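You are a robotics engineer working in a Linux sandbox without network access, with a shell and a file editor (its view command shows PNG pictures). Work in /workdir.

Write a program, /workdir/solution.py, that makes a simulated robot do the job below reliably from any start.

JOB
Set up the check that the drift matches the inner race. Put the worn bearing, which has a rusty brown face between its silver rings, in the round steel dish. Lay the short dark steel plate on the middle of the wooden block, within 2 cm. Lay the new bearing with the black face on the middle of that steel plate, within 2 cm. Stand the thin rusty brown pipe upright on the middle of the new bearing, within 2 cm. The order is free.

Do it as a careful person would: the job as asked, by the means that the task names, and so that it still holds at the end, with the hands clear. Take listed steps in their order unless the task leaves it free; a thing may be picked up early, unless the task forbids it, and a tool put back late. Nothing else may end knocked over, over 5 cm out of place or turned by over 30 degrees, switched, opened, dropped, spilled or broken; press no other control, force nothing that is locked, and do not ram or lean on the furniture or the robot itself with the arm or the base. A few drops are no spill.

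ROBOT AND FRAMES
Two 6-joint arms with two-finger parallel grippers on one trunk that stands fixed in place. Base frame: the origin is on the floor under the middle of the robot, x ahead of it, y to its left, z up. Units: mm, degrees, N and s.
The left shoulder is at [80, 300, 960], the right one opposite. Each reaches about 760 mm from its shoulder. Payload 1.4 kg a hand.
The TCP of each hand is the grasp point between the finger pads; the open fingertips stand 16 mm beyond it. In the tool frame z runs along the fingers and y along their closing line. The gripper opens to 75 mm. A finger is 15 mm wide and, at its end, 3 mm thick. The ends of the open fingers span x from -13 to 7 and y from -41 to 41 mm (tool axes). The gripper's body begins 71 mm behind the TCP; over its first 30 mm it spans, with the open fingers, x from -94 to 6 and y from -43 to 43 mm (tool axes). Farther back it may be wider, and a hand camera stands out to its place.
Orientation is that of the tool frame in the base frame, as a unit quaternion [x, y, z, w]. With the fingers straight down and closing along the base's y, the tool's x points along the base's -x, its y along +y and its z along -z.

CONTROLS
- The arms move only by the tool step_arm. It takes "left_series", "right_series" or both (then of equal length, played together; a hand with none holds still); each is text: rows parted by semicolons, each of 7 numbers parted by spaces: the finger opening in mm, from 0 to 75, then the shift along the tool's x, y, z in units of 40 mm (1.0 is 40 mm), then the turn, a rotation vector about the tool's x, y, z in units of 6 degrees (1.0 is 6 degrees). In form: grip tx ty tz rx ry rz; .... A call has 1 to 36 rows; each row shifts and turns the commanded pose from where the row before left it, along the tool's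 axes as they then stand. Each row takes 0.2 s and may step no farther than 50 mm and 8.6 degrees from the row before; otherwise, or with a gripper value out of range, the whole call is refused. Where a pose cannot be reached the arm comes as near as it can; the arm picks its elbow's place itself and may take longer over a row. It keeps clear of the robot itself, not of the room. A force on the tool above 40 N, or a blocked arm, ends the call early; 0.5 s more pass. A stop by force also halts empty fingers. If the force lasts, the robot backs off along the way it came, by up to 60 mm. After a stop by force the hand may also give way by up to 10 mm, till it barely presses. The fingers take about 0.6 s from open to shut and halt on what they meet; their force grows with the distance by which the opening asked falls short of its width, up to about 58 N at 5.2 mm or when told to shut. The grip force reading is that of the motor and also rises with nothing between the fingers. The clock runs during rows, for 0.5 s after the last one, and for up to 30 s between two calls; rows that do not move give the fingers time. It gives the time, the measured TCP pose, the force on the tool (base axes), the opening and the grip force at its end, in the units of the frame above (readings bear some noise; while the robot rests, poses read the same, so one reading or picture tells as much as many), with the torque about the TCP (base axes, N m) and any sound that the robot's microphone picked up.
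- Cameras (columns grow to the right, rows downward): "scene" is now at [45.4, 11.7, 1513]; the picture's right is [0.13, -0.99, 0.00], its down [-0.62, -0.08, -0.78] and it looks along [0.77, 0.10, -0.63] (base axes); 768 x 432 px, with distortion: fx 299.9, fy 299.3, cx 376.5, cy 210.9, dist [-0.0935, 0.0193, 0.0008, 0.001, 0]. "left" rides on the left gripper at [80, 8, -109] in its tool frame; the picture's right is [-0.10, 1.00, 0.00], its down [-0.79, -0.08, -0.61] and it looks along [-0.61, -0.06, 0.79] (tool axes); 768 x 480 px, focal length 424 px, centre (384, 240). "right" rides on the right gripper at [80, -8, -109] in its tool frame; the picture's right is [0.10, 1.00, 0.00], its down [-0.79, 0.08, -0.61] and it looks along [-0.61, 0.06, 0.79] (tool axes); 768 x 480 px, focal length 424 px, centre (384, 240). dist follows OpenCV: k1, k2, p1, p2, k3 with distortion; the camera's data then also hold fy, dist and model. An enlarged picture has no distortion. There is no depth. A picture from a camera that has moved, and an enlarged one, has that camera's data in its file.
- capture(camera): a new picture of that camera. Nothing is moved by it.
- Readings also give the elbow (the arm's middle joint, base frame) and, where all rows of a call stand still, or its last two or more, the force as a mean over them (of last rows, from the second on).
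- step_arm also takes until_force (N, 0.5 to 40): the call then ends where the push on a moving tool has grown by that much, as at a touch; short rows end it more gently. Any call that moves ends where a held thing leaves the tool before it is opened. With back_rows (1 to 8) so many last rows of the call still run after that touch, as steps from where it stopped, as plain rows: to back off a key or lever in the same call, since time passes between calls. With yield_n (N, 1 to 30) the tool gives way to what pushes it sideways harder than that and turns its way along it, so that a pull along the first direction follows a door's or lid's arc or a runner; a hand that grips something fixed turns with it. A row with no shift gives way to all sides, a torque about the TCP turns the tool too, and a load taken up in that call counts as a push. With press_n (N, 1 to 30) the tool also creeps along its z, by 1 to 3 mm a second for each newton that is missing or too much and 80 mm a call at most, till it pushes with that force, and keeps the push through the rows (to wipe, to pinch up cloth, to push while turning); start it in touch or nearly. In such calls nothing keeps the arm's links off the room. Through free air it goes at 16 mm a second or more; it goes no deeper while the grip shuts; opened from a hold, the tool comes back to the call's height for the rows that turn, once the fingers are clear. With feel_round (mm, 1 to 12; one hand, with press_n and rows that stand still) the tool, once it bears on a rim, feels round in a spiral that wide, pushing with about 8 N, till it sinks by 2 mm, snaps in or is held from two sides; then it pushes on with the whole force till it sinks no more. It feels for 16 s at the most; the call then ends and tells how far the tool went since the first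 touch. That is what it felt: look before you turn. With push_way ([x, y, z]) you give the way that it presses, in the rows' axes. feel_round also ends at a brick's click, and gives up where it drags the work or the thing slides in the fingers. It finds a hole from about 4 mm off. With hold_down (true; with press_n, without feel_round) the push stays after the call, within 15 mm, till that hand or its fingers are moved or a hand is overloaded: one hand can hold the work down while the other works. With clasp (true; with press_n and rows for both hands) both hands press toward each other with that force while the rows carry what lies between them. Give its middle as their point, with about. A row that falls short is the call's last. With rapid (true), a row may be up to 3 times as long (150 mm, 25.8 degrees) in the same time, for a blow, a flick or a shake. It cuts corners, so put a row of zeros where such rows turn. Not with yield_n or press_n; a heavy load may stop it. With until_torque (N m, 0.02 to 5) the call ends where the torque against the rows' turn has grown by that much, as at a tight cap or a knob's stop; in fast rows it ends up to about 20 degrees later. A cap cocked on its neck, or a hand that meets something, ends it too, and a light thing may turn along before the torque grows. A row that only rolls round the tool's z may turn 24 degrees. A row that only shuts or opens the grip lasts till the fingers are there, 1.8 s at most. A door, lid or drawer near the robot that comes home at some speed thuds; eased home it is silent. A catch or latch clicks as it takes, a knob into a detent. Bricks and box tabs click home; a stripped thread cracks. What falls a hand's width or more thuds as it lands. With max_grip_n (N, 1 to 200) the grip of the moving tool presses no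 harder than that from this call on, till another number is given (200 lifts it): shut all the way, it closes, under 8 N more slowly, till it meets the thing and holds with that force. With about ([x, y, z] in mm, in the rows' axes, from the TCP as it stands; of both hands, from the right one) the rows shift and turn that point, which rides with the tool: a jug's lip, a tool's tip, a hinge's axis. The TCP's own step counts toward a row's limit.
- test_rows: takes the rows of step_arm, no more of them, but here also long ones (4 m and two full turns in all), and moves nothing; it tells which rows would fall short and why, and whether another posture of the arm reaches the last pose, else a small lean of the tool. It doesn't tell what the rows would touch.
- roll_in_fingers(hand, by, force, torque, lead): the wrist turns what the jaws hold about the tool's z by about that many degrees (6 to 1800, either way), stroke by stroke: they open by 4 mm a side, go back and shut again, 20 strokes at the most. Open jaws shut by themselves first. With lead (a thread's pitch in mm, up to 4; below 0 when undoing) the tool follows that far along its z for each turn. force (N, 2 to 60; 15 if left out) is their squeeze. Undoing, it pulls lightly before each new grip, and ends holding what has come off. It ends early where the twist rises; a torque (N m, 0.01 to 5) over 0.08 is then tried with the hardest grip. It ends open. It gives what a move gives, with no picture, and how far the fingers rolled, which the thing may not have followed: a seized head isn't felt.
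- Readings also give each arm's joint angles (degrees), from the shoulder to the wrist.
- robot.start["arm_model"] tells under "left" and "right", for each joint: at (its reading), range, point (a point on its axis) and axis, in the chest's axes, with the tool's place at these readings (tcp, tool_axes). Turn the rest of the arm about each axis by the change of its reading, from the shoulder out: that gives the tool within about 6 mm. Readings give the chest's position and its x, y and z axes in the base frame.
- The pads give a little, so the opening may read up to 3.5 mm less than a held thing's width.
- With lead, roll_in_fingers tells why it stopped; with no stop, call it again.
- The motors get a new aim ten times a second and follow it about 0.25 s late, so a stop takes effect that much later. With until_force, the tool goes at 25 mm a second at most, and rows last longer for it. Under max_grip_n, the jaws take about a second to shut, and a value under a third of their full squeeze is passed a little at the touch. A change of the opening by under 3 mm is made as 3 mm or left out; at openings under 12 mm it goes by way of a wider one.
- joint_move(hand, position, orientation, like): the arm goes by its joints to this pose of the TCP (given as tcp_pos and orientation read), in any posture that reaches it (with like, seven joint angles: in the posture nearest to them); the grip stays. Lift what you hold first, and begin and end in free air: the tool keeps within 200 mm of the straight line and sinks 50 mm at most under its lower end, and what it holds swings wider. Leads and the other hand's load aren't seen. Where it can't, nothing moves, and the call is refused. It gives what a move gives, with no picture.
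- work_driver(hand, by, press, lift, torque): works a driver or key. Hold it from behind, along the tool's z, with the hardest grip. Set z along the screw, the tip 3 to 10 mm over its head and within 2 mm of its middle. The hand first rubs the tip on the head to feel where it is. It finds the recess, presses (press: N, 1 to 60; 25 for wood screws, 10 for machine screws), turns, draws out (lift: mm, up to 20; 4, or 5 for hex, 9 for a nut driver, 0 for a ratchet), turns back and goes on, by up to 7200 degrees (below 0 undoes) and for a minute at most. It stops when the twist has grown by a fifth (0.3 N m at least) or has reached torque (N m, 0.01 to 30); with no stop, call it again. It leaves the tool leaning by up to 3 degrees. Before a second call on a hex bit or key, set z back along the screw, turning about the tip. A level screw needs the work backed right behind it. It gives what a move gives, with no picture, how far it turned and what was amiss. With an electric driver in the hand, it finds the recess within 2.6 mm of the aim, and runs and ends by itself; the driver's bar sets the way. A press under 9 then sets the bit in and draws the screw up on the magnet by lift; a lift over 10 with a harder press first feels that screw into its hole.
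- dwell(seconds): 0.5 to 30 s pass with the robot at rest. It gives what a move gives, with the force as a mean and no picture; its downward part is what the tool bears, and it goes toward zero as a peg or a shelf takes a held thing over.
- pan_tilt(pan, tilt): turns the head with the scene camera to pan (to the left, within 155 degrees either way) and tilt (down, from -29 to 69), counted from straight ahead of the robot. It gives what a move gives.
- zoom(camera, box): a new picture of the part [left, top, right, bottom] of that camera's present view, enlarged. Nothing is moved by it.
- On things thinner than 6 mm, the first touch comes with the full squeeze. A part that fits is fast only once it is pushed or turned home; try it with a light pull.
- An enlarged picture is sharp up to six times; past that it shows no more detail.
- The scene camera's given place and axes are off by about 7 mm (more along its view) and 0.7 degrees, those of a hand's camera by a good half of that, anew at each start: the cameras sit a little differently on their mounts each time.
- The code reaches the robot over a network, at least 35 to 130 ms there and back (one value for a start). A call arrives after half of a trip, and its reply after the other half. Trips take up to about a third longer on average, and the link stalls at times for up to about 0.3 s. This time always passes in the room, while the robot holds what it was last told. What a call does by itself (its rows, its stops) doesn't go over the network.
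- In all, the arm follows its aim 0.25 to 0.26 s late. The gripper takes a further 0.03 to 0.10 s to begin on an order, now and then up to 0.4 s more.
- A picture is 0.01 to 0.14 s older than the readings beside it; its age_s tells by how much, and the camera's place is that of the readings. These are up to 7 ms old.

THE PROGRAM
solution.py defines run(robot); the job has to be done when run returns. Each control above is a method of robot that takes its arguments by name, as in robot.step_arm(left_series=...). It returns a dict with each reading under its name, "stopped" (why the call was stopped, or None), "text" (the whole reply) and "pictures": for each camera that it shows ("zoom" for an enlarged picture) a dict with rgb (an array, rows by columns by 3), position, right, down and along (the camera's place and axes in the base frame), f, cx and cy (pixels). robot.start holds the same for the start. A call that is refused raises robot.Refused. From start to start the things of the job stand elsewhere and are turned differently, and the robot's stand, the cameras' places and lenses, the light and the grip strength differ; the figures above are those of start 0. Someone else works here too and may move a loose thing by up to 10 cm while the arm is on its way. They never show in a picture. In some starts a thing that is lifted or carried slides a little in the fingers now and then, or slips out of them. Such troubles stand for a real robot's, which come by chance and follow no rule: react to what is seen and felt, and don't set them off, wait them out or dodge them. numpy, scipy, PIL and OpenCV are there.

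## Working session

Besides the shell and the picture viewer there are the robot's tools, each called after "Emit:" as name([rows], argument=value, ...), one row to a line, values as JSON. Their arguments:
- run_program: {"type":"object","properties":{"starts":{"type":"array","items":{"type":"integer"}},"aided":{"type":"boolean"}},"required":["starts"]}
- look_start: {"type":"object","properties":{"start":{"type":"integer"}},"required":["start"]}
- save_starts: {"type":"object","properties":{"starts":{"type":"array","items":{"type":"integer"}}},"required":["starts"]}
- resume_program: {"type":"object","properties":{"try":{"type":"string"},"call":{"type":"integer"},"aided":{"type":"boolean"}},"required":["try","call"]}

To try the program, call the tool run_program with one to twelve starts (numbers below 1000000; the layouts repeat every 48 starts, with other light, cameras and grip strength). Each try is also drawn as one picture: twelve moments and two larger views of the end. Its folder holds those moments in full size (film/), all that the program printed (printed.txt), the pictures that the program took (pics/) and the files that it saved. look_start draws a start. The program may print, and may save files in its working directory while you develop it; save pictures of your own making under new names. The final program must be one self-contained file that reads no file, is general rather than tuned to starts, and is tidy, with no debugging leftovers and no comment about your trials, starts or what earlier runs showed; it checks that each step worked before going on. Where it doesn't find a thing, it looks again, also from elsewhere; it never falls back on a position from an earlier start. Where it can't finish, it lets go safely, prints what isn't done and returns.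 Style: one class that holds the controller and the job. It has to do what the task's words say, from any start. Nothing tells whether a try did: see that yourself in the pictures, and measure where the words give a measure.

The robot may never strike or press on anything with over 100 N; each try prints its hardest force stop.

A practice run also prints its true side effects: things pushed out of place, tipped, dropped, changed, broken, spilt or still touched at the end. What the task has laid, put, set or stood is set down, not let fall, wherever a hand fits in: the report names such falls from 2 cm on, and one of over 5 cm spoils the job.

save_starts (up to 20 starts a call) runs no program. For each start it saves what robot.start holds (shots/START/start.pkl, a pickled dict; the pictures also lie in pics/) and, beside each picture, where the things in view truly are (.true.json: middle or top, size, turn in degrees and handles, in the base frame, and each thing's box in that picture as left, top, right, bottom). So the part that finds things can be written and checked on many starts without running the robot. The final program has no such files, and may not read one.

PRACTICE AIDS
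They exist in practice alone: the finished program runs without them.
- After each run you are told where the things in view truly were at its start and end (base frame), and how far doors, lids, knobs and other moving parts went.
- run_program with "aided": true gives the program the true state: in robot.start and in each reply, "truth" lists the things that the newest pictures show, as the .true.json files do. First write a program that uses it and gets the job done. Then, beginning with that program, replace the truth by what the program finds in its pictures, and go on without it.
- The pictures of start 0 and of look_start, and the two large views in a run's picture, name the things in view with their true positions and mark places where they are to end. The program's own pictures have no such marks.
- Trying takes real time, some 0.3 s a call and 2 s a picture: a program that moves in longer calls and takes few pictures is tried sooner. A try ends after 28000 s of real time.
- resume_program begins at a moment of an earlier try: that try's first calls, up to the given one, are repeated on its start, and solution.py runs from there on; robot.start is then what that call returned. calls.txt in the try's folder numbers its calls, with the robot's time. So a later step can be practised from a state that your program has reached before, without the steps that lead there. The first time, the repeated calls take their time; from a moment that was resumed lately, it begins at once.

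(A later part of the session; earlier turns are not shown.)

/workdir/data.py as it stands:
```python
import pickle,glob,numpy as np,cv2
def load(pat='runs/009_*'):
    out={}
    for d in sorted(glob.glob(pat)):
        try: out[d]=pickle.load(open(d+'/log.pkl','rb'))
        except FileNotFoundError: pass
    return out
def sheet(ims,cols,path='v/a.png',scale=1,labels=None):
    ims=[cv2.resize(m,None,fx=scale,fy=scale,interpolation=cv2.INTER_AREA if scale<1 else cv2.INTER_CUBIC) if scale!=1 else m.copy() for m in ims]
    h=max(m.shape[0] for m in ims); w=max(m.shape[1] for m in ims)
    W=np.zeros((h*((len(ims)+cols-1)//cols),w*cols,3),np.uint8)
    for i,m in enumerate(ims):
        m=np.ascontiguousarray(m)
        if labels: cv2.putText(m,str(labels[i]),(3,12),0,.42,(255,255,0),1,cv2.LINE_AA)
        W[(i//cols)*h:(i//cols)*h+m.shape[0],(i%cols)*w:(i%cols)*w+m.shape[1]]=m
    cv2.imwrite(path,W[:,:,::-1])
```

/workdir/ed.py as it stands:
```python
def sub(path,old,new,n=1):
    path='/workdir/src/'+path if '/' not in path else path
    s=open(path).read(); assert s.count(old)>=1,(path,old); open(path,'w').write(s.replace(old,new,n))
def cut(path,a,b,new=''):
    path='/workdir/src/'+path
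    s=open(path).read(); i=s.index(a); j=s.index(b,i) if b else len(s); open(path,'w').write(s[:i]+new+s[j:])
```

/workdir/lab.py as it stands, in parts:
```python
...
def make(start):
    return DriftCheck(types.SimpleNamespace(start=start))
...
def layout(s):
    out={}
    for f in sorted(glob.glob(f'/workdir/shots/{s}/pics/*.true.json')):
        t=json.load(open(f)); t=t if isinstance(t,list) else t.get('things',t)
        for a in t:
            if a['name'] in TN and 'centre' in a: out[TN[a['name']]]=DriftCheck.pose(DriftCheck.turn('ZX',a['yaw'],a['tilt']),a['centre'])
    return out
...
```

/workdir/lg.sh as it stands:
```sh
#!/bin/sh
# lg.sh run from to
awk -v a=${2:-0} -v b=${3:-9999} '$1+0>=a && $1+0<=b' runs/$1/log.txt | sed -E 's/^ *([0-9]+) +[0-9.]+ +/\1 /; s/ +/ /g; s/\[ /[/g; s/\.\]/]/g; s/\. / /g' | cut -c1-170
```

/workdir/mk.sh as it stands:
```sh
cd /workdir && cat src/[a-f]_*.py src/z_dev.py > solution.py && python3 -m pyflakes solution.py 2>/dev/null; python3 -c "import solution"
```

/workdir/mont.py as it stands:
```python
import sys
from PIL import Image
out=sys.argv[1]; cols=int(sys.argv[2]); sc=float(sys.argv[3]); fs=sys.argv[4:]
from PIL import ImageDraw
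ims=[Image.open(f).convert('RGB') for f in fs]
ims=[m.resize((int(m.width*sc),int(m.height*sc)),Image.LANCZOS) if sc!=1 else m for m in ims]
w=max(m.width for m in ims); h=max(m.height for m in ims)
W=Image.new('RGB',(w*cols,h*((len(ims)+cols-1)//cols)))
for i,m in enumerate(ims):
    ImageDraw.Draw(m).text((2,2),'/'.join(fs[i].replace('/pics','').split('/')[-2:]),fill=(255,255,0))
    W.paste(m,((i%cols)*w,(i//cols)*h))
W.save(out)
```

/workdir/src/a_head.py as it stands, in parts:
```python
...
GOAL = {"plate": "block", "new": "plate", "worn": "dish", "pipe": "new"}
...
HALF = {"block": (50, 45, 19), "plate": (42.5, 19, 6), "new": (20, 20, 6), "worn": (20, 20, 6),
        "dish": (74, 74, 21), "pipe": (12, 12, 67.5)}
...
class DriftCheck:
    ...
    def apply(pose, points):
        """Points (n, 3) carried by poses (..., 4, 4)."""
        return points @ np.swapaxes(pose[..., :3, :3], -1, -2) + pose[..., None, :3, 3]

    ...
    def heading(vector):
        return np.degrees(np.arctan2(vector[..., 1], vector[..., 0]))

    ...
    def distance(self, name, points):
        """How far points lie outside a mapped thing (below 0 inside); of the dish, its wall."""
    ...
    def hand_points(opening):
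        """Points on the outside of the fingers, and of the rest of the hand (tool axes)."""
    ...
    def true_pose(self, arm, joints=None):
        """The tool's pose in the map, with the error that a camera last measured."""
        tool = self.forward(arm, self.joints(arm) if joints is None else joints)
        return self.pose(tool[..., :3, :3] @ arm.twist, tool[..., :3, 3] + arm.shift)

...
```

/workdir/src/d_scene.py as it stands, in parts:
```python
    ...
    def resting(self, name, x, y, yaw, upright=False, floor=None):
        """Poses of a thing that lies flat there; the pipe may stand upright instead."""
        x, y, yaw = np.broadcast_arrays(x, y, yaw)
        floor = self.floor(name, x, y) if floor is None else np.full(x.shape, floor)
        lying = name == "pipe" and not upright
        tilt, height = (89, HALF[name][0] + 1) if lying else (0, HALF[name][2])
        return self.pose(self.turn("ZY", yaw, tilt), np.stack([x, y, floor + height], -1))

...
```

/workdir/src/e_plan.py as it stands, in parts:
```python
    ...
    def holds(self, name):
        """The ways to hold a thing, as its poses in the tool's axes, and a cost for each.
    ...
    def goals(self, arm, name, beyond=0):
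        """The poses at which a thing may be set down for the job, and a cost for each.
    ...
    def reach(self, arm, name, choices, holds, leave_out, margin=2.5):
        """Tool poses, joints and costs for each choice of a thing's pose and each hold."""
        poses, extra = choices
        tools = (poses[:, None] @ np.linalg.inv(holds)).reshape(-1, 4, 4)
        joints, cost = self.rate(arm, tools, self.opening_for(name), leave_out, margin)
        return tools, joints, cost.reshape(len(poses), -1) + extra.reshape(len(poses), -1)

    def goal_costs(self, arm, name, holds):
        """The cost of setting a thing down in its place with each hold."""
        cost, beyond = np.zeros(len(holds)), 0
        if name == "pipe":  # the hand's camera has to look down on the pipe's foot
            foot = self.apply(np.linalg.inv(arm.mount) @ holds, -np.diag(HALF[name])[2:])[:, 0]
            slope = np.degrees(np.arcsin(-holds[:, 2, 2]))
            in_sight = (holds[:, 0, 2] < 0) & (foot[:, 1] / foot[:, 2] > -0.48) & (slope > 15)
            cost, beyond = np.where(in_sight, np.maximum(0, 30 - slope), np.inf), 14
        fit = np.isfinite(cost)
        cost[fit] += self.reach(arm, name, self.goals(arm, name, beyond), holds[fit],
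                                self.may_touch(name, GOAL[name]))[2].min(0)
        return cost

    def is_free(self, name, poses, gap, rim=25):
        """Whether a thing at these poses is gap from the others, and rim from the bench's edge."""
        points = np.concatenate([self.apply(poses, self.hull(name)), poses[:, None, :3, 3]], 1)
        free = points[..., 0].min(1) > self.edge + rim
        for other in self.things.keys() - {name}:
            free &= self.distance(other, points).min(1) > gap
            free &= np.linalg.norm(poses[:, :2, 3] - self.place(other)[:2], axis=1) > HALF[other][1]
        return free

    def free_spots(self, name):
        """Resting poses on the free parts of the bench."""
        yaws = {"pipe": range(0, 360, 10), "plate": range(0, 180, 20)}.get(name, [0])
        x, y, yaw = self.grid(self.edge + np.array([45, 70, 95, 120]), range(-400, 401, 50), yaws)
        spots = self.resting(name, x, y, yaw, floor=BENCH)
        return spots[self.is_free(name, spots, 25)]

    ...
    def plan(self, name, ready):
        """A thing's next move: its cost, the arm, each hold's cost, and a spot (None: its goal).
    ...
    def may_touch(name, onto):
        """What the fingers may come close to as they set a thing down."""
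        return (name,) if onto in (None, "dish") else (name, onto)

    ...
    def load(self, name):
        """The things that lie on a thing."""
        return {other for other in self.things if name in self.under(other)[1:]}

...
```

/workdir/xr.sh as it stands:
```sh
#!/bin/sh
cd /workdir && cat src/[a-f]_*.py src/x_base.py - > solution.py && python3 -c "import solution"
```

```bash
cd /workdir && python3 - <<'EOF'
from ed import *
cut('e_plan.py','''    def goal_costs(self''','''    def is_free(''','''    def goal_costs(self, arm, name, holds):
        """The cost of setting a thing down in its place with each hold."""
        def costs(holds, beyond=0):
            return self.reach(arm, name, self.goals(arm, name, beyond), holds,
                              self.may_touch(name, GOAL[name]))[2].min(0)

        if name != "pipe":
            return costs(holds)
        # The hand's camera has to look down on the pipe's foot, and the arm needs reach in hand.
        foot = self.apply(np.linalg.inv(arm.mount) @ holds, -np.diag(HALF[name])[2:])[:, 0]
        slope = np.degrees(np.arcsin(-holds[:, 2, 2]))
        fit = (holds[:, 0, 2] < 0) & (foot[:, 1] / foot[:, 2] > -0.48) & (slope > 15)
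        cost = np.where(fit, np.maximum(0, 30 - slope), np.inf)
        cost[fit] += np.minimum(costs(holds[fit], 18), costs(holds[fit]) + 50)
        return cost

''')
sub('e_plan.py','''        """Resting poses on the free parts of the bench."""''','''        """Resting poses on the free parts of the bench; the pipe's end may jut over its edge."""''')
sub('e_plan.py','return spots[self.is_free(name, spots, 25)]','return spots[self.is_free(name, spots, 25, -25 if name == "pipe" else 25)]')
EOF
cat > t11.py <<'EOF'
from lab import *
import sys
for s in map(int,sys.argv[1:]) if len(sys.argv)>1 else range(48):
    st=pickle.load(open(f'shots/{s}/start.pkl','rb')); J=make(st); L=layout(s)
    b=L['block'][:2,3]+(4,1); J.edge=b[0]-140; J.things={}
    J.things['block']=J.resting('block',*b,90)
    J.things['dish']=J.resting('dish',*L['dish'][:2,3],0)
    J.things['plate']=J.resting('plate',*b,-20 if b[1]>0 else 20); J.things['new']=J.resting('new',*b,0); J.things['worn']=J.resting('worn',*L['dish'][:2,3],0)
    J.things['pipe']=J.resting('pipe',*L['pipe'][:2,3],J.heading(L['pipe'][:3,2]))
    J.arms[1].shift=np.array((4,-8,-8.)); J.arms[0].shift=np.array((-3,3,6.))
    out=[]
    for k in range(5):
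        t=time.time(); m=J.plan('pipe',True)
        out.append('%s %.0f %s'%(m.arm.hand[0],m.cost,'goal' if m.spot is None else (*m.spot[:2,3].round().astype(int).tolist(),int(J.heading(m.spot[:3,2]).round()))))
        if m.spot is None: break
        J.things['pipe']=m.spot
    print(s,b,' | '.join(out),'%.1fs'%(time.time()-t),flush=True)
EOF
python3 t11.py
```

```text
0 [624. -83.] r 20 (529, -250, -100) | r 7 goal 0.4s
1 [624. -83.] r 20 (529, -250, -100) | r 7 goal 0.4s
2 [593. -49.] r 20 (523, -250, -100) | r 7 goal 0.5s
3 [624. -89.] r 20 (529, -250, -100) | r 7 goal 0.4s
4 [593. -49.] r 20 (523, -250, -100) | r 7 goal 0.5s
5 [624. -40.] r 20 (529, -300, 110) | r 7 goal 0.4s
6 [674.  76.] r 39 (579, -100, 140) | l 30 (579, 200, -120) | l 7 goal 0.3s
7 [ 624. -149.] r 20 (529, -300, 110) | r 7 goal 0.4s
8 [624. -83.] r 20 (529, -300, 110) | r 7 goal 0.4s
9 [ 624. -118.] r 20 (529, -250, -100) | r 7 goal 0.4s
10 [ 624. -135.] r 20 (529, -250, -100) | r 7 goal 0.4s
11 [624.  41.] r 20 (529, -200, 120) | r 7 goal 0.4s
12 [624. -26.] r 20 (529, -250, -100) | r 7 goal 0.5s
13 [ 624. -143.] r 20 (529, -300, 110) | r 7 goal 0.4s
14 [624. -94.] r 20 (529, -250, -100) | r 7 goal 0.4s
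15 [648. -99.] r 21 (553, -250, -100) | r 6 goal 0.4s
16 [624.  -3.] r 20 (529, -250, -100) | r 7 goal 0.5s
17 [624.   2.] r 20 (529, -250, -100) | r 7 goal 0.5s
18 [524. -79.] r 18 (429, -250, -80) | r 6 goal 0.7s
19 [624. -81.] r 20 (529, -250, -100) | r 7 goal 0.5s
20 [624. -77.] r 20 (529, -300, 110) | r 7 goal 0.4s
21 [674.  -5.] r 27 (579, -250, -100) | r 11 goal 0.3s
22 [674. -75.] r 23 (579, -200, 120) | r 7 goal 0.3s
23 [624. -74.] r 20 (529, -250, -100) | r 7 goal 0.4s
24 [624.  15.] r 20 (529, -250, -100) | r 6 goal 0.5s
25 [624. -86.] r 20 (529, -200, 120) | r 7 goal 0.5s
26 [ 624. -108.] r 20 (529, -250, -100) | r 6 goal 0.4s
27 [ 674. -108.] r 23 (579, -250, -100) | r 7 goal 0.3s
28 [ 624. -175.] r 20 (529, -300, 110) | r 7 goal 0.4s
29 [674. -46.] r 22 (579, -300, -110) | r 8 goal 0.3s
30 [565. -49.] r 19 (470, -250, 100) | r 6 goal 0.6s
31 [ 624. -127.] r 20 (529, -250, -100) | r 7 goal 0.4s
32 [ 624. -123.] r 20 (529, -250, -100) | r 7 goal 0.4s
33 [624.   2.] r 20 (529, -250, -100) | r 7 goal 0.4s
34 [624.  -8.] r 20 (529, -250, -100) | r 7 goal 0.5s
35 [624. -78.] r 21 (529, -200, 120) | r 7 goal 0.4s
36 [624. -90.] r 20 (529, -250, -100) | r 7 goal 0.4s
37 [624. -69.] r 21 (529, -200, 120) | r 7 goal 0.4s
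38 [ 624. -107.] r 20 (529, -300, 110) | r 7 goal 0.4s
39 [ 674. -157.] r 22 (579, -300, -110) | r 8 goal 0.3s
40 [624. -89.] r 20 (529, -250, -100) | r 7 goal 0.4s
41 [ 674. -172.] r 22 (579, -300, 110) | r 7 goal 0.3s
42 [624. -45.] r 21 (529, -200, 120) | r 7 goal 0.4s
43 [624.  78.] r 24 (529, -200, 120) | r 10 goal 0.4s
44 [624. -74.] r 20 (529, -300, 110) | r 7 goal 0.4s
45 [624. -31.] r 20 (529, -300, 110) | r 7 goal 0.4s
46 [ 674. -122.] r 23 (579, -200, 120) | r 7 goal 0.3s
47 [ 624. -171.] r 20 (529, -300, 110) | r 7 goal 0.4s
```

```bash
cd /workdir && sh mk.sh
```

```text
(no output)
```

Emit:
run_program(starts=[150,54,102,91,69,66], aided=true)

```text
start 150: the program ran to its end; ended at 587 s after 283 calls; force stops 0; side effects: none; picture: runs/035_start150/film.png
truly, at the start (base frame, mm): worn bearing middle [699.0, 203.0, 866.0], turned 59.0 degrees; short press plate middle [544.0, -1.0, 866.0], turned -90.0 degrees; hardwood block top [670.0, 75.0, 898.0], turned -90.0 degrees; new bearing middle [622.0, 215.0, 866.0], turned 4.0 degrees; steel drift pipe middle [574.0, -176.0, 872.0], turned -85.0 degrees; new bearing inner race middle [622.0, 215.0, 866.0], turned to 0.0 degrees (shut 0.0, open 360.0); steel parts dish middle [639.0, 399.0, 881.0], turned -77.0 degrees; worn bearing inner race middle [699.0, 203.0, 866.0], turned to 0.0 degrees (shut 0.0, open 360.0); hardwood block middle [670.0, 75.0, 879.0], turned -90.0 degrees
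truly, at the end (base frame, mm): worn bearing middle [752.0, 123.0, 866.0], turned 54.0 degrees; dish top [639.0, 399.0, 874.0], turned -77.0 degrees; short press plate middle [668.0, 74.0, 904.0], turned -20.0 degrees; hardwood block top [670.0, 75.0, 898.0], turned -90.0 degrees; new bearing middle [671.0, 73.0, 916.0], turned -6.0 degrees; steel drift pipe middle [673.0, 74.0, 990.0], turned -80.0 degrees; steel parts dish middle [639.0, 399.0, 881.0], turned -77.0 degrees
truly, parts that move: new bearing inner race turns from 0 (shut) to 360 (open) degrees: 0 at the start, 0 to 0 on the way, -0 at the end; worn bearing inner race turns from 0 (shut) to 360 (open) degrees: 0 at the start, 0 to 0 on the way, 0 at the end; shaft seal box lid turns from 0 (shut) to 150 (open) degrees: -0 at the start, -0 to -0 on the way, -0 at the end; repair kit box lid turns from 0 (shut) to 150 (open) degrees: -0 at the start, -0 to -0 on the way, -0 at the end; bearing box lid turns from 0 (shut) to 150 (open) degrees: -0 at the start, -0 to -0 on the way, -0 at the end
Looking again: the worn isn't seen where it was.
Looking again: the worn isn't seen where it was.
Looking again: the worn isn't seen where it was.
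Looking again: the worn isn't seen where it was.
Looking again: the worn isn't seen where it was.
Looking again: the worn isn't seen where it was.
Looking again: the worn isn't seen where it was.
Looking again: the worn isn't seen where it was.
Looking again: the worn isn't seen where it was.
Not done: the worn isn't seen in its place on the dish.

start 54: the program ran to its end; ended at 404 s after 256 calls; force stops 0; side effects: none; picture: runs/035_start54/film.png
truly, at the start (base frame, mm): worn bearing middle [699.0, 203.0, 866.0], turned 59.0 degrees; short press plate middle [544.0, -1.0, 866.0], turned -90.0 degrees; hardwood block top [670.0, 75.0, 898.0], turned -90.0 degrees; new bearing middle [622.0, 215.0, 866.0], turned 4.0 degrees; steel drift pipe middle [574.0, -176.0, 872.0], turned -85.0 degrees; new bearing inner race middle [622.0, 215.0, 866.0], turned to 0.0 degrees (shut 0.0, open 360.0); steel parts dish middle [639.0, 399.0, 881.0], turned -77.0 degrees; worn bearing inner race middle [699.0, 203.0, 866.0], turned to 0.0 degrees (shut 0.0, open 360.0); hardwood block middle [670.0, 75.0, 879.0], turned -90.0 degrees
truly, at the end (base frame, mm): worn bearing middle [636.0, 401.0, 880.0], turned 81.0 degrees; dish top [639.0, 399.0, 874.0], turned -77.0 degrees; short press plate middle [668.0, 74.0, 904.0], turned -21.0 degrees; hardwood block top [670.0, 75.0, 898.0], turned -90.0 degrees; new bearing middle [673.0, 70.0, 916.0], turned -6.0 degrees; steel drift pipe middle [674.0, 71.0, 990.0], turned 51.0 degrees; worn bearing inner race middle [636.0, 401.0, 880.0], turned to 0.0 degrees (shut 0.0, open 360.0); steel parts dish middle [639.0, 399.0, 881.0], turned -77.0 degrees
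truly, parts that move: new bearing inner race turns from 0 (shut) to 360 (open) degrees: 0 at the start, 0 to 39.5 on the way, 24.7 at the end; worn bearing inner race turns from 0 (shut) to 360 (open) degrees: 0 at the start, 0 to 0 on the way, 0 at the end; shaft seal box lid turns from 0 (shut) to 150 (open) degrees: -0 at the start, -0 to -0 on the way, -0 at the end; repair kit box lid turns from 0 (shut) to 150 (open) degrees: -0 at the start, -0 to -0 on the way, -0 at the end; front puller jaw turns from -6 (shut) to 28 (open) degrees: -0.3 at the start, -0.3 to -0.3 on the way, -0.3 at the end

start 102: the program ran to its end; ended at 476 s after 259 calls; force stops 0; side effects: none; picture: runs/035_start102/film.png
truly, at the start (base frame, mm): worn bearing middle [699.0, 203.0, 866.0], turned 59.0 degrees; short press plate middle [544.0, -1.0, 866.0], turned -90.0 degrees; hardwood block top [670.0, 75.0, 898.0], turned -90.0 degrees; new bearing middle [622.0, 215.0, 866.0], turned 4.0 degrees; steel drift pipe middle [574.0, -176.0, 872.0], turned -85.0 degrees; new bearing inner race middle [622.0, 215.0, 866.0], turned to 0.0 degrees (shut 0.0, open 360.0); steel parts dish middle [639.0, 399.0, 881.0], turned -77.0 degrees; worn bearing inner race middle [699.0, 203.0, 866.0], turned to 0.0 degrees (shut 0.0, open 360.0); hardwood block middle [670.0, 75.0, 879.0], turned -90.0 degrees
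truly, at the end (base frame, mm): worn bearing middle [635.0, 398.0, 880.0], turned 81.0 degrees; dish top [639.0, 399.0, 874.0], turned -77.0 degrees; short press plate middle [672.0, 74.0, 904.0], turned -21.0 degrees; hardwood block top [671.0, 74.0, 898.0], turned -91.0 degrees; new bearing middle [672.0, 73.0, 916.0], turned -6.0 degrees; steel drift pipe middle [673.0, 72.0, 990.0], turned 15.0 degrees; worn bearing inner race middle [635.0, 398.0, 880.0], turned to -0.0 degrees (shut 0.0, open 360.0); steel parts dish middle [639.0, 399.0, 881.0], turned -77.0 degrees
truly, parts that move: new bearing inner race turns from 0 (shut) to 360 (open) degrees: 0 at the start, 0 to 0.4 on the way, 0.4 at the end; worn bearing inner race turns from 0 (shut) to 360 (open) degrees: 0 at the start, 0 to 0 on the way, -0 at the end; shaft seal box lid turns from 0 (shut) to 150 (open) degrees: -0 at the start, -0 to -0 on the way, -0 at the end; repair kit box lid turns from 0 (shut) to 150 (open) degrees: -0 at the start, -0 to -0 on the way, -0 at the end
Looking again: the left arm was stopped: stopped in row 6 (left hand): the arm was blocked (hand on something outside); the commanded pose is now the measured one.

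start 91: the program ran to its end; ended at 347 s after 199 calls; force stops 0; side effects: none; picture: runs/035_start91/film.png
truly, at the start (base frame, mm): worn bearing middle [644.0, 216.0, 866.0], turned 57.0 degrees; short press plate middle [507.0, -31.0, 866.0], turned -90.0 degrees; hardwood block top [620.0, 77.0, 898.0], turned -90.0 degrees; new bearing middle [562.0, 199.0, 866.0], turned -115.0 degrees; steel drift pipe middle [524.0, -176.0, 872.0], turned -85.0 degrees; steel parts dish middle [581.0, 341.0, 881.0], turned -177.0 degrees; new bearing inner race middle [562.0, 199.0, 866.0], turned to 0.0 degrees (shut 0.0, open 360.0); worn bearing inner race middle [644.0, 216.0, 866.0], turned to 0.0 degrees (shut 0.0, open 360.0); hardwood block middle [620.0, 77.0, 879.0], turned -90.0 degrees
truly, at the end (base frame, mm): worn bearing middle [584.0, 339.0, 880.0], turned 58.0 degrees; dish top [581.0, 341.0, 874.0], turned -177.0 degrees; short press plate middle [624.0, 78.0, 904.0], turned -19.0 degrees; hardwood block top [620.0, 77.0, 898.0], turned -90.0 degrees; new bearing middle [623.0, 77.0, 916.0], turned -126.0 degrees; steel drift pipe middle [625.0, 75.0, 990.0], turned 73.0 degrees; worn bearing inner race middle [584.0, 339.0, 880.0], turned to 0.0 degrees (shut 0.0, open 360.0); steel parts dish middle [581.0, 341.0, 881.0], turned -177.0 degrees; housing screw middle [715.0, -640.0, 864.0], turned -10.0 degrees; long nut driver middle [748.0, 487.0, 871.0], turned -90.0 degrees; housing screw middle [723.0, -675.0, 864.0], turned -1.0 degrees; housing screw middle [715.0, -710.0, 864.0], turned 8.0 degrees
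truly, parts that move: new bearing inner race turns from 0 (shut) to 360 (open) degrees: 0 at the start, 0 to 0.6 on the way, 0.6 at the end; worn bearing inner race turns from 0 (shut) to 360 (open) degrees: 0 at the start, 0 to 0 on the way, 0 at the end; repair kit box lid turns from 0 (shut) to 150 (open) degrees: -0 at the start, -0 to -0 on the way, -0 at the end; shaft seal box lid turns from 0 (shut) to 150 (open) degrees: -0 at the start, -0 to -0 on the way, -0 at the end; front puller jaw turns from -6 (shut) to 28 (open) degrees: -0.3 at the start, -0.3 to -0.3 on the way, -0.3 at the end

start 69: the program ran to its end; ended at 361 s after 211 calls; force stops 0; side effects: none; picture: runs/035_start69/film.png
truly, at the start (base frame, mm): worn bearing middle [712.0, 115.0, 866.0], turned -85.0 degrees; dish top [651.0, 295.0, 874.0], turned -122.0 degrees; short press plate middle [585.0, 8.0, 866.0], turned -90.0 degrees; hardwood block top [670.0, -6.0, 898.0], turned -90.0 degrees; new bearing middle [603.0, 94.0, 866.0], turned -149.0 degrees; steel drift pipe middle [574.0, -226.0, 872.0], turned -85.0 degrees; steel parts dish middle [651.0, 295.0, 881.0], turned -122.0 degrees; new bearing inner race middle [603.0, 94.0, 866.0], turned to 0.0 degrees (shut 0.0, open 360.0); worn bearing inner race middle [712.0, 115.0, 866.0], turned to 0.0 degrees (shut 0.0, open 360.0); hardwood block middle [670.0, -6.0, 879.0], turned -90.0 degrees; long nut driver middle [798.0, 437.0, 871.0], turned -90.0 degrees
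truly, at the end (base frame, mm): worn bearing middle [650.0, 296.0, 880.0], turned -76.0 degrees; dish top [651.0, 295.0, 874.0], turned -122.0 degrees; short press plate middle [668.0, -7.0, 904.0], turned -30.0 degrees; hardwood block top [670.0, -6.0, 898.0], turned -90.0 degrees; new bearing middle [668.0, -8.0, 916.0], turned -160.0 degrees; steel drift pipe middle [669.0, -12.0, 990.0], turned 59.0 degrees; worn bearing inner race middle [650.0, 296.0, 880.0], turned to 0.0 degrees (shut 0.0, open 360.0); steel parts dish middle [651.0, 295.0, 881.0], turned -122.0 degrees
truly, parts that move: new bearing inner race turns from 0 (shut) to 360 (open) degrees: 0 at the start, 0 to 0.2 on the way, 0.2 at the end; worn bearing inner race turns from 0 (shut) to 360 (open) degrees: 0 at the start, 0 to 0 on the way, 0 at the end; repair kit box lid turns from 0 (shut) to 150 (open) degrees: -0 at the start, -0 to -0 on the way, -0 at the end; shaft seal box lid turns from 0 (shut) to 150 (open) degrees: -0 at the start, -0 to -0 on the way, -0 at the end

start 66: the program ran to its end; ended at 405 s after 202 calls; force stops 0; side effects: none; picture: runs/035_start66/film.png
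truly, at the start (base frame, mm): worn bearing middle [562.0, 54.0, 866.0], turned -110.0 degrees; dish top [497.0, 278.0, 874.0], turned -131.0 degrees; short press plate middle [442.0, -102.0, 866.0], turned -90.0 degrees; hardwood block top [520.0, -80.0, 898.0], turned -90.0 degrees; new bearing middle [459.0, 29.0, 866.0], turned 23.0 degrees; steel drift pipe middle [424.0, -226.0, 872.0], turned -85.0 degrees; steel parts dish middle [497.0, 278.0, 881.0], turned -131.0 degrees; hardwood block middle [520.0, -80.0, 879.0], turned -90.0 degrees; new bearing inner race middle [459.0, 29.0, 866.0], turned to 0.0 degrees (shut 0.0, open 360.0); worn bearing inner race middle [562.0, 54.0, 866.0], turned to 0.0 degrees (shut 0.0, open 360.0); long nut driver middle [648.0, 437.0, 871.0], turned -90.0 degrees; pump seal plate middle [778.0, -295.0, 894.0], turned -105.0 degrees; chrome cap nut middle [807.0, -208.0, 868.0], turned -80.0 degrees; earth lug middle [812.0, -223.0, 866.0], turned -75.0 degrees; long brass screw middle [803.0, -186.0, 863.0], turned -166.0 degrees
truly, at the end (base frame, mm): worn bearing middle [510.0, 279.0, 880.0], turned -90.0 degrees; dish top [497.0, 278.0, 874.0], turned -131.0 degrees; short press plate middle [519.0, -82.0, 904.0], turned -149.0 degrees; hardwood block top [520.0, -79.0, 898.0], turned -90.0 degrees; new bearing middle [520.0, -83.0, 916.0], turned 3.0 degrees; steel drift pipe middle [520.0, -83.0, 990.0], turned 46.0 degrees; steel parts dish middle [497.0, 278.0, 881.0], turned -131.0 degrees; worn bearing inner race middle [510.0, 279.0, 880.0], turned to 0.0 degrees (shut 0.0, open 360.0); long nut driver middle [648.0, 437.0, 871.0], turned -90.0 degrees; housing screw middle [615.0, -690.0, 864.0],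 turned -10.0 degrees; housing screw middle [623.0, -725.0, 864.0], turned -1.0 degrees; housing screw middle [615.0, -760.0, 864.0], turned 8.0 degrees; housing screw middle [623.0, -795.0, 864.0], turned 17.0 degrees; rubber mallet middle [750.0, 720.0, 889.0], turned -86.0 degrees
truly, parts that move: new bearing inner race turns from 0 (shut) to 360 (open) degrees: 0 at the start, -0.1 to 2 on the way, 2 at the end; worn bearing inner race turns from 0 (shut) to 360 (open) degrees: 0 at the start, 0 to 0 on the way, 0 at the end; front puller jaw turns from -6 (shut) to 28 (open) degrees: -0.3 at the start, -0.3 to -0.3 on the way, -0.3 at the end
Looking again: the plate isn't seen where it was.
```

```bash
cd /workdir && ./lg.sh 035_start150 0 300 | grep -E "MOVE|PRINT|survey|located worn" | cut -c1-175; ./lg.sh 035_start102 0 300 | grep -B9 -A6 PRINT; ls runs/035_start150/*.jpg | grep -E "worn|survey" | tail -22 | xargs -n1 basename | tr '\n' ' '
```

```text
12 survey edge 535.0 block 0.66 [675 76 879] dish 0.39 [643 400 881] plate 0.61 [549 -1 866] new 0.70 [627 216 866] worn 0.66 [705 204 866] pipe 0.53 [578 -176 873]
18 MOVE worn left 2 goal
20 located worn 0.64 tw [-0.2 -1.2 -1.9] sh [-4.2 1.8 6.5] q [8 44 63 27 89 -3]
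25 located worn 0.04 tw [-0.2 -1.2 -1.9] sh [-4.2 1.8 6.5] q [8 59 46 26 89 -3]
25 PRINT Looking again: the worn isn't seen where it was.
31 survey edge 535.0 block 0.70 [675 76 879] dish 0.46 [645 400 881] plate 0.66 [549 -1 866] new 0.74 [627 216 866] worn 0.50 [758 123 866] pipe 0.53 [578 -176 873]
31 MOVE plate left 5 goal
65 survey edge 535.0 block 0.71 [675 76 879] dish 0.44 [644 400 881] plate 0.76 [674 75 904] new 0.75 [627 216 866] worn 0.54 [758 123 866] pipe 0.49 [577 -176 873]
65 MOVE new left 5 goal
98 survey edge 535.0 block 0.71 [675 76 879] dish 0.46 [644 400 881] plate 0.79 [674 75 904] new 0.72 [678 74 916] worn 0.55 [758 123 866] pipe 0.51 [577 -176 873]
98 MOVE worn left 31 ('DRAG', array([-61.3, 51.4, 0 ]))
100 located worn 0.21 tw [-0 -0.5 -1.6] sh [-5 2.1 2.9] q [9 53 60 8 75 51]
100 PRINT Looking again: the worn isn't seen where it was.
106 survey edge 535.0 block 0.72 [675 76 879] dish 0.43 [643 400 881] plate 0.80 [674 75 904] new 0.71 [678 74 916] worn 0.55 [758 123 866] pipe 0.54 [578 -176 873]
106 MOVE worn left 32 ('DRAG', array([-61.3, 51.4, 0 ]))
108 located worn 0.18 tw [-0 -0.5 -1.6] sh [-5 2.1 2.9] q [9 53 60 8 76 51]
108 PRINT Looking again: the worn isn't seen where it was.
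114 survey edge 535.0 block 0.72 [675 76 879] dish 0.44 [644 400 881] plate 0.80 [674 75 904] new 0.70 [678 74 916] worn 0.54 [758 123 866] pipe 0.49 [578 -176 873]
114 MOVE worn left 31 ('DRAG', array([-61.3, 51.4, 0 ]))
116 located worn 0.22 tw [-0 -0.5 -1.6] sh [-5 2.1 2.9] q [9 52 60 8 76 51]
116 PRINT Looking again: the worn isn't seen where it was.
123 survey edge 535.0 block 0.71 [675 76 879] dish 0.46 [644 400 881] plate 0.80 [674 75 904] new 0.72 [678 74 916] worn 0.54 [758 123 866] pipe 0.50 [577 -176 873]
123 MOVE worn left 34 ('DRAG', array([-61.3, 51.4, 0 ]))
125 located worn 0.27 tw [-0 -0.5 -1.6] sh [-5 2.1 2.9] q [8 53 58 9 75 50]
125 PRINT Looking again: the worn isn't seen where it was.
132 survey edge 535.0 block 0.72 [675 76 879] dish 0.43 [643 401 881] plate 0.80 [674 75 904] new 0.70 [678 74 916] worn 0.54 [758 123 866] pipe 0.55 [578 -176 873]
132 MOVE worn left 38 ('DRAG', array([-61.3, 51.4, 0 ]))
134 located worn 0.15 tw [-0 -0.5 -1.6] sh [-5 2.1 2.9] q [9 53 59 9 76 50]
134 PRINT Looking again: the worn isn't seen where it was.
141 survey edge 535.0 block 0.72 [675 76 879] dish 0.44 [644 400 881] plate 0.80 [674 75 904] new 0.72 [678 74 916] worn 0.55 [758 123 866] pipe 0.50 [577 -176 873]
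141 MOVE worn left 34 ('DRAG', array([-84.3, 70.7, 0 ]))
143 located worn 0.22 tw [-0 -0.5 -1.6] sh [-5 2.1 2.9] q [9 52 60 8 75 50]
143 PRINT Looking again: the worn isn't seen where it was.
149 survey edge 535.0 block 0.70 [675 76 879] dish 0.45 [644 399 881] plate 0.80 [674 75 904] new 0.71 [678 74 916] worn 0.55 [758 123 866] pipe 0.52 [577 -176 873]
149 MOVE worn left 35 ('DRAG', array([-61.3, 51.4, 0 ]))
151 located worn 0.22 tw [-0 -0.5 -1.6] sh [-5 2.1 2.9] q [9 53 59 9 75 50]
151 PRINT Looking again: the worn isn't seen where it was.
158 survey edge 535.0 block 0.71 [675 76 879] dish 0.45 [644 399 881] plate 0.80 [674 75 904] new 0.71 [678 74 916] worn 0.55 [758 123 866] pipe 0.49 [577 -176 873]
158 MOVE worn left 35 ('DRAG', array([-30., 52., 0]))
160 located worn 0.28 tw [-0 -0.5 -1.6] sh [-5 2.1 2.9] q [9 53 59 9 75 50]
160 PRINT Looking again: the worn isn't seen where it was.
166 survey edge 535.0 block 0.71 [675 76 879] dish 0.44 [644 400 881] plate 0.80 [674 75 904] new 0.71 [678 74 916] worn 0.54 [758 123 866] pipe 0.50 [577 -176 873]
166 MOVE pipe right 39 ('via', array([580., -50]), np.float64(170.0))
197 survey edge 535.0 block 0.71 [675 76 879] dish 0.43 [644 400 881] plate 0.80 [674 75 904] new 0.71 [678 74 916] worn 0.55 [758 123 866] pipe 0.51 [574 -53 873]
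197 MOVE pipe left 30 ('via', array([580., 200]), np.float64(-120.0))
227 survey edge 535.0 block 0.72 [675 76 879] dish 0.46 [644 400 881] plate 0.80 [674 75 904] new 0.71 [678 74 916] worn 0.54 [758 123 866] pipe 0.52 [602 190 873]
227 MOVE pipe left 11 goal
283 survey edge 535.0 block 0.71 [675 76 879] dish 0.43 [644 400 881] plate 0.80 [674 75 904] new 0.62 [677 74 916] worn 0.55 [758 123 866] pipe 0.65 [680 75 990]
283 PRINT Not done: the worn isn't seen in its place on the dish.
169 hold pipe 0.64 step [7.1 0.5 5.9 0.1 8.6 0 ] at [5.1 0.5 14.2] gap 23.7 TRUE [574 -45 905] y-97 t91.0
171 hover err [8 9.8 14.7] [0.4 -4.3 0.6] F [-6.4, -0.2, -2.6] q [4 50 61 48 39 -70]
172 touch asked 28 gone 15.7 above 9.0 thing [590.4 160.3 872 ] z [-10.6 56.3] Fz 2.5
173 touch asked 12 gone 2.4 above 6.6 thing [590.4 160 869.6] z [-10.7 56.3] Fz 3.4
174 released thing [590.3 160.3 870.2] z [-10.7 56.3 1.2] F [-0.7, 1.2, 0.7]
181 survey edge 538.0 block 0.69 [681 78 879] dish 0.45 [646 410 881] plate 0.71 [683 79 904] new 0.67 [684 78 916] worn 0.52 [644 412 880] pipe 0.46 [596 169 873]
181 MOVE pipe left 17 goal
183 located pipe 0.67 tw [0.2 0.3 -3.1] sh [8.9 11.1 10.3] q [10 50 54 59 62 109]
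189 located pipe 0.66 tw [0.5 0.4 -2.5] sh [7.8 8.5 8.4] q [5 59 45 64 60 104]
197 PRINT Looking again: the left arm was stopped: stopped in row 6 (left hand): the arm was blocked (hand on something outside); the commanded pose is now the measured o
204 survey edge 538.0 block 0.67 [683 77 879] dish 0.46 [645 410 881] plate 0.72 [685 77 904] new 0.68 [686 77 916] worn 0.54 [644 412 880] pipe 0.45 [596 169 873]
204 MOVE pipe left 17 goal
206 located pipe 0.66 tw [0.5 -0.2 -2.8] sh [8.2 9.3 9.8] q [10 48 57 58 63 109]
210 located pipe 0.67 tw [0.4 0 -2.6] sh [7.2 7.7 7.3] q [5 60 44 65 60 104]
218 touch asked 13 gone 0.6 above 9.0 thing [600.9 141.9 882.2] z [4.6 -29.2] Fz 6.9
219 touch asked 9 gone 0.6 above 8.4 thing [600.9 142.1 881.6] z [4.3 -29.9] Fz 8.2
d123_survey1.jpg d125_loc_worn.jpg d132_survey0.jpg d132_survey1.jpg d134_loc_worn.jpg d141_survey0.jpg d141_survey1.jpg d143_loc_worn.jpg d149_survey0.jpg d149_survey1.jpg d151_loc_worn.jpg d158_survey0.jpg d158_survey1.jpg d160_loc_worn.jpg d166_survey0.jpg d166_survey1.jpg d197_survey0.jpg d197_survey1.jpg d227_survey0.jpg d227_survey1.jpg d283_survey0.jpg d283_survey1.jpg 
```

```bash
cd /workdir && R=runs/035_start150; python3 mont.py v/m.png 2 1.0 $R/d098_survey1.jpg $R/d100_loc_worn.jpg runs/035_start102/d189_loc_pipe.jpg runs/035_start102/d210_loc_pipe.jpg; sed -n 186,199p runs/035_start102/calls.txt; ./lg.sh 035_start102 204 260 | cut -c1-150
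```

```text
186 347.2 s step_arm
187 348.3 s step_arm
188 349.3 s step_arm
189 349.4 s capture
190 351.3 s step_arm
191 352.5 s step_arm
192 353.8 s step_arm
193 355.0 s step_arm
194 357.0 s step_arm
195 359.1 s step_arm
196 361.1 s step_arm
197 363.3 s step_arm
198 365.6 s step_arm
199 367.0 s step_arm
204 survey edge 538.0 block 0.67 [683 77 879] dish 0.46 [645 410 881] plate 0.72 [685 77 904] new 0.68 [686 77 916] worn 0.54 [644 412 880] pipe 0.45 
204 MOVE pipe left 17 goal
206 located pipe 0.66 tw [0.5 -0.2 -2.8] sh [8.2 9.3 9.8] q [10 48 57 58 63 109]
210 located pipe 0.67 tw [0.4 0 -2.6] sh [7.2 7.7 7.3] q [5 60 44 65 60 104]
218 touch asked 13 gone 0.6 above 9.0 thing [600.9 141.9 882.2] z [4.6 -29.2] Fz 6.9
219 touch asked 9 gone 0.6 above 8.4 thing [600.9 142.1 881.6] z [4.3 -29.9] Fz 8.2
219 closing err [-0 -0.6 2.4] [-1.9 0.7 0.1] F [-5.8, 2.0, 8.2] q [5 64 42 67 59 104]
224 hold pipe 0.58 step [0.9 -0.3 1.3 -0.1 -0.7 0.2] at [-25.3 -0.3 -7.7] gap 23.4 TRUE [592 164 902] y180 t85.0
226 located block 0.62 tw [0.3 -0.6 -2.4] sh [3.5 6.2 4.3] q [21 33 72 29 91 -2]
226 hold pipe 0.68 step [0 0.2 1.9 0.2 -0.4 -0.2] at [-25.3 -0.2 -5.8] gap 23.4 TRUE [584 100 1002] y13 t10.0
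232 located block 0.51 tw [0.3 4.5 1 ] sh [9.6 -9.2 1 ] q [20 39 48 60 71 -24]
233 located new 0.66 tw [2.3 -0.6 -2.2] sh [2.6 4.3 2.8] q [20 49 52 20 91 -2]
234 located new 0.56 tw [0.3 4 0.5] sh [10.8 -10.4 -1.4] q [20 39 48 60 71 -24]
234 SIDE pipe 0.63 step [-0.9 -0.1 2.6 -0.1 -0.8 0.3] at [-25.6 -0.6 -4 ] gap 23.7 TRUE [672 71 1004] y13 t3.0
239 located new 0.70 tw [3 -0.9 -1.6] sh [3.9 6.3 2.5] q [21 49 51 21 93 -2]
240 located new 0.57 tw [0 4.3 0.7] sh [11.2 -10.3 -1.4] q [20 39 47 60 71 -24]
240 SIDE pipe 0.64 step [0.1 0 -0 -0.1 0.4 -0.1] at [-25.8 -0.5 -3.6] gap 23.7 TRUE [671 75 1011] y14 t3.0
244 hover err [-0.2 -0.3 12.5] [-0.6 -1.1 0.2] F [-3.6, 2.2, -1.2] q [21 49 52 20 94 0]
245 touch asked 15 gone 11.9 above 0.5 thing [687 76.3 990.1] z [-0.2 0.3] Fz -0.7
247 located new 0.46 tw [1.3 -0.8 -3 ] sh [3.1 5.4 4 ] q [21 51 52 21 94 0]
248 located new 0.46 tw [0.2 4.4 0.8] sh [11.3 -9.8 -1.1] q [20 40 47 60 71 -24]
248 SIDE pipe 0.59 step [2.1 -0.2 2 0.2 0.1 -0.6] at [-23.8 -0 -1.5] gap 23.7 TRUE [671 72 990] y15 t1.0
248 stands foot [0.3 -1.3 -1.9] tilt [0.2 1 ] mid [0.6 -0.2] q [21 51 52 21 94 0] TRUE mid [-0.6 -1.3] t 1
250 released thing [687.7 75.3 991.1] z [-0.1 1.1 57.3] F [-4.3, 2.0, -1.2]
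259 survey edge 538.0 block 0.68 [683 77 879] dish 0.46 [645 410 881] plate 0.73 [685 77 904] new 0.58 [685 77 916] worn 0.52 [644 412 880] pipe 0.58 
259 end real 590
```

View /workdir/v/m.png

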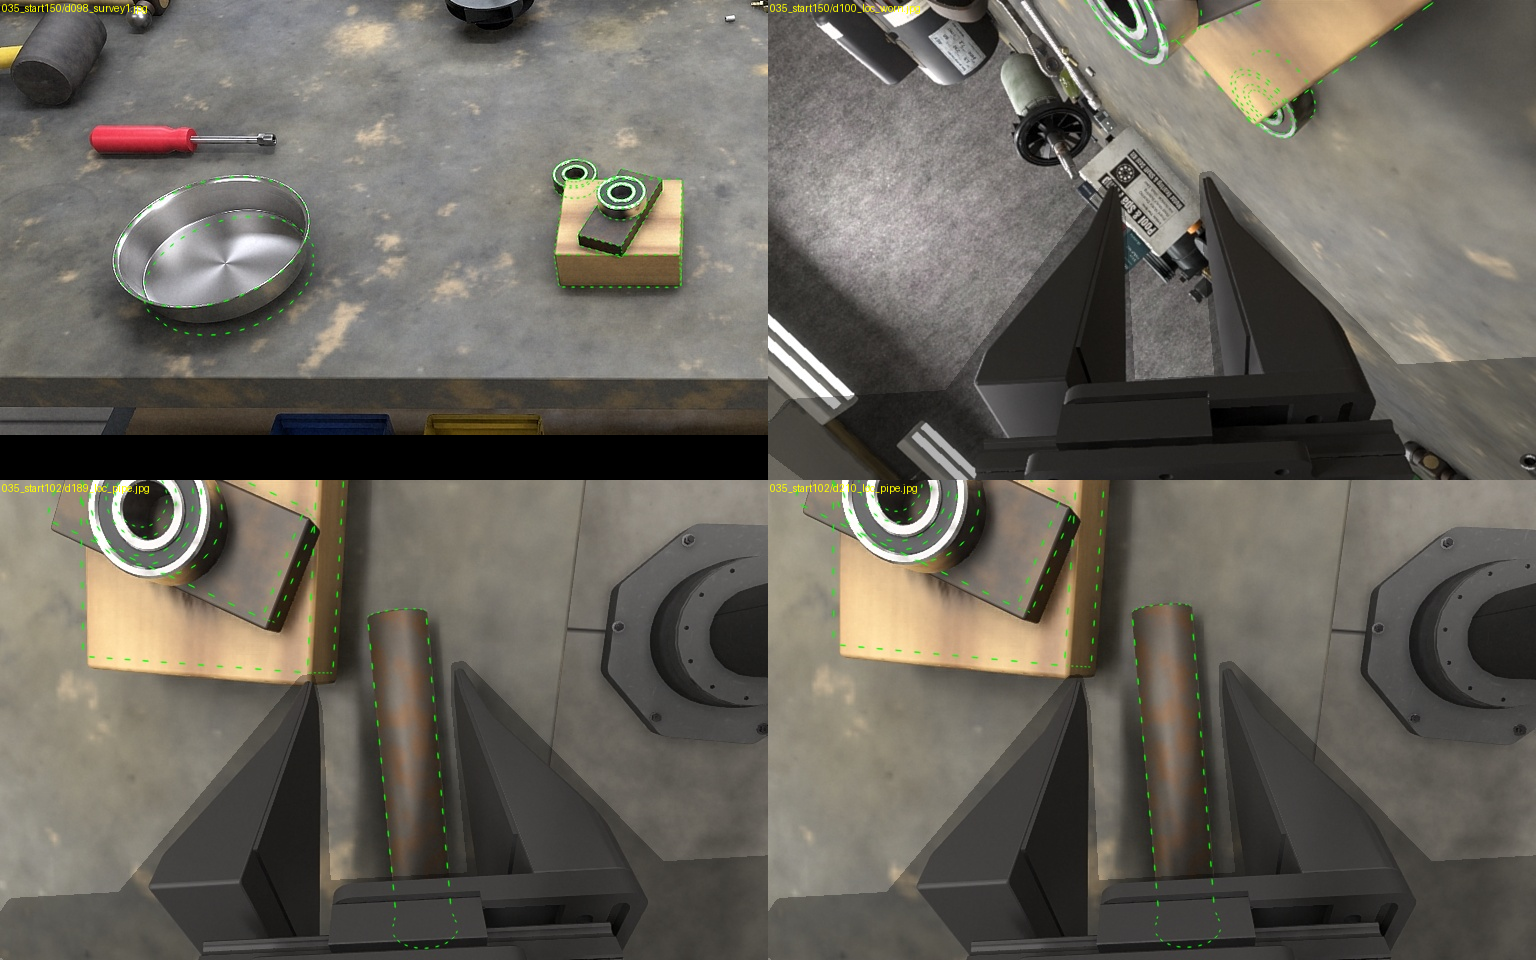

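```bash
cd /workdir && sh xr.sh <<'EOF'
def run(robot):
    s=robot.start
    print({k:v for k,v in s.items() if k.startswith('left')})
    r=robot.zoom(camera='scene',box=[200,90,400,240]); cv2.imwrite('a.png',r['pictures']['zoom']['rgb'][:,:,::-1])
    r=robot.capture(camera='left'); cv2.imwrite('b.png',r['pictures']['left']['rgb'][:,:,::-1])
    print([(a['name'],a.get('centre')) for a in r.get('truth') or []])
EOF
sed -n 208,219p runs/035_start102/calls.txt
```

```text
208 389.6 s step_arm
209 390.6 s step_arm
210 390.8 s capture
211 392.4 s step_arm
212 394.0 s step_arm
213 395.3 s step_arm
214 396.3 s step_arm
215 397.3 s step_arm
216 398.2 s step_arm
217 399.1 s step_arm
218 400.7 s step_arm
219 401.9 s step_arm
```

Emit:
resume_program(try="035_start102", call=195, aided=true)

```text
start 102: the program ran to its end; ended at 359 s after 2 calls; force stops 0; side effects: block is still touched; picture: runs/036_start102/film.png
truly, at the start (base frame, mm): worn bearing middle [699.0, 203.0, 866.0], turned 59.0 degrees; short press plate middle [544.0, -1.0, 866.0], turned -90.0 degrees; hardwood block top [670.0, 75.0, 898.0], turned -90.0 degrees; new bearing middle [622.0, 215.0, 866.0], turned 4.0 degrees; steel drift pipe middle [574.0, -176.0, 872.0], turned -85.0 degrees; new bearing inner race middle [622.0, 215.0, 866.0], turned to 0.0 degrees (shut 0.0, open 360.0); steel parts dish middle [639.0, 399.0, 881.0], turned -77.0 degrees; worn bearing inner race middle [699.0, 203.0, 866.0], turned to 0.0 degrees (shut 0.0, open 360.0); hardwood block middle [670.0, 75.0, 879.0], turned -90.0 degrees
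truly, at the end (base frame, mm): worn bearing middle [635.0, 398.0, 880.0], turned 81.0 degrees; dish top [639.0, 399.0, 874.0], turned -77.0 degrees; short press plate middle [671.0, 74.0, 904.0], turned -21.0 degrees; hardwood block top [671.0, 75.0, 898.0], turned -90.0 degrees; new bearing middle [672.0, 74.0, 916.0], turned -6.0 degrees; steel drift pipe middle [587.0, 161.0, 873.0], turned -171.0 degrees; new bearing inner race middle [672.0, 74.0, 916.0], turned to -0.0 degrees (shut 0.0, open 360.0); hardwood block middle [671.0, 75.0, 879.0], turned -90.0 degrees; worn bearing inner race middle [635.0, 398.0, 880.0], turned to -0.0 degrees (shut 0.0, open 360.0); steel parts dish middle [639.0, 399.0, 881.0], turned -77.0 degrees; worn shaft seal middle [1014.0, 234.0, 912.0], turned -90.0 degrees; pump impeller middle [1014.0, 234.0, 904.0], turned -90.0 degrees; long nut driver middle [798.0, 487.0, 871.0], turned -90.0 degrees; small spacer middle [1010.0, -18.0, 863.0], turned -76.0 degrees; long brass screw middle [953.0, -136.0, 863.0], turned -166.0 degrees
truly, parts that move: new bearing inner race turns from 0 (shut) to 360 (open) degrees: 0 at the start, 0 to 0 on the way, -0 at the end; worn bearing inner race turns from 0 (shut) to 360 (open) degrees: 0 at the start, 0 to 0 on the way, -0 at the end; shaft seal box lid turns from 0 (shut) to 150 (open) degrees: -0 at the start, -0 to -0 on the way, -0 at the end; repair kit box lid turns from 0 (shut) to 150 (open) degrees: -0 at the start, -0 to -0 on the way, -0 at the end; bearing box lid turns from 0 (shut) to 150 (open) degrees: -0 at the start, -0 to -0 on the way, -0 at the end
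{'left_tcp_pos': [597.3, 130.5, 900.2], 'left_orientation': [0.709, -0.64, 0.241, 0.174], 'left_contact_force': [-3.8, 2.6, 19.9], 'left_wrist_torque': [0.05, -0.54, 0.12], 'left_finger_gap': 49.3, 'left_finger_force': 0.1, 'left_joint angles': [4.6, 60.6, 0.0, 44.3, 64.1, 57.1, 103.7], 'left_elbow': [308.8, 279.9, 1089.9], "left joints allow a turn about the tool's z of": [30.0, -10.0]}
[('worn bearing', [635.0, 398.0, 880.0]), ('dish', None), ('short press plate', [671.0, 74.0, 904.0]), ('hardwood block', None), ('new bearing', [672.0, 74.0, 916.0]), ('steel drift pipe', [587.0, 161.0, 873.0]), ('new bearing inner race', [672.0, 74.0, 916.0]), ('hardwood block', [671.0, 75.0, 879.0]), ('worn bearing inner race', [635.0, 398.0, 880.0]), ('steel parts dish', [639.0, 399.0, 881.0]), ('worn shaft seal', [1014.0, 234.0, 912.0]), ('pump impeller', [1014.0, 234.0, 904.0]), ('long nut driver', [798.0, 487.0, 871.0]), ('small spacer', [1010.0, -18.0, 863.0]), ('long brass screw', [953.0, -136.0, 863.0])]
```

```bash
cd /workdir && python3 mont.py v/m.png 2 1.0 runs/036_start102/a.png runs/036_start102/b.png; cat > t12.py <<'EOF'
from lab import *
st=pickle.load(open('shots/6/start.pkl','rb')); J=make(st); A=J.arms[0]; J.edge=538
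for n,(x,y,yaw) in dict(block=(681,78,90),dish=(646,410,0),plate=(683,79,-21),new=(684,78,0),pipe=(596,169,99)).items(): J.things[n]=J.resting(n,x,y,yaw)
A.twist=Rotation.from_rotvec([.5,.4,-2.5],degrees=True).as_matrix(); A.shift=np.array([7.8,8.5,8.4])
for q in ([4.6,60.6,44.3,64.1,57.1,103.7],[5,64,42,67,59,104]):
    P=J.true_pose(A,np.array(q,float)); f,r=J.hand_points(50); print(P)
    for pts in (f,r):
        w=J.apply(P,pts)
        for n in ('block','plate','new'):
            d=J.distance(n,w); print(n,d.min().round(1),pts[d.argmin()],w[d.argmin()])
EOF
python3 t12.py
```

```text
[[  0.1  -1.    0.1 604.5]
 [ -0.8  -0.2  -0.6 138.7]
 [  0.6  -0.   -0.8 908.2]
 [  0.    0.    0.    1. ]]
block 2.5 [  6. -28.  16.] [634.8 129.4 899.7]
plate 23.2 [  6. -28.  16.] [634.8 129.4 899.7]
new 52.2 [  6. -28.  16.] [634.8 129.4 899.7]
block 90.1 [  6. -17. -71.] [613.1 176.3 970.6]
plate 93.3 [  6. -50. -71.] [645.6 181.6 971.9]
new 103.3 [  6. -50. -71.] [645.6 181.6 971.9]
[[  0.1  -1.    0.1 598.6]
 [ -0.8  -0.2  -0.5 139.4]
 [  0.5   0.   -0.8 882.6]
 [  0.    0.    0.    1. ]]
block 8.2 [  6. -28.  16.] [628.2 130.5 871.7]
plate 36.9 [  6. -29.   6.] [628.5 135.9 880.1]
new 67.3 [  6. -29.   6.] [628.5 135.9 880.1]
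block 70.0 [  6. -50. -71.] [643.9 179.9 944.9]
plate 76.7 [  6. -50. -71.] [643.9 179.9 944.9]
new 92.4 [  6. -50. -71.] [643.9 179.9 944.9]
```

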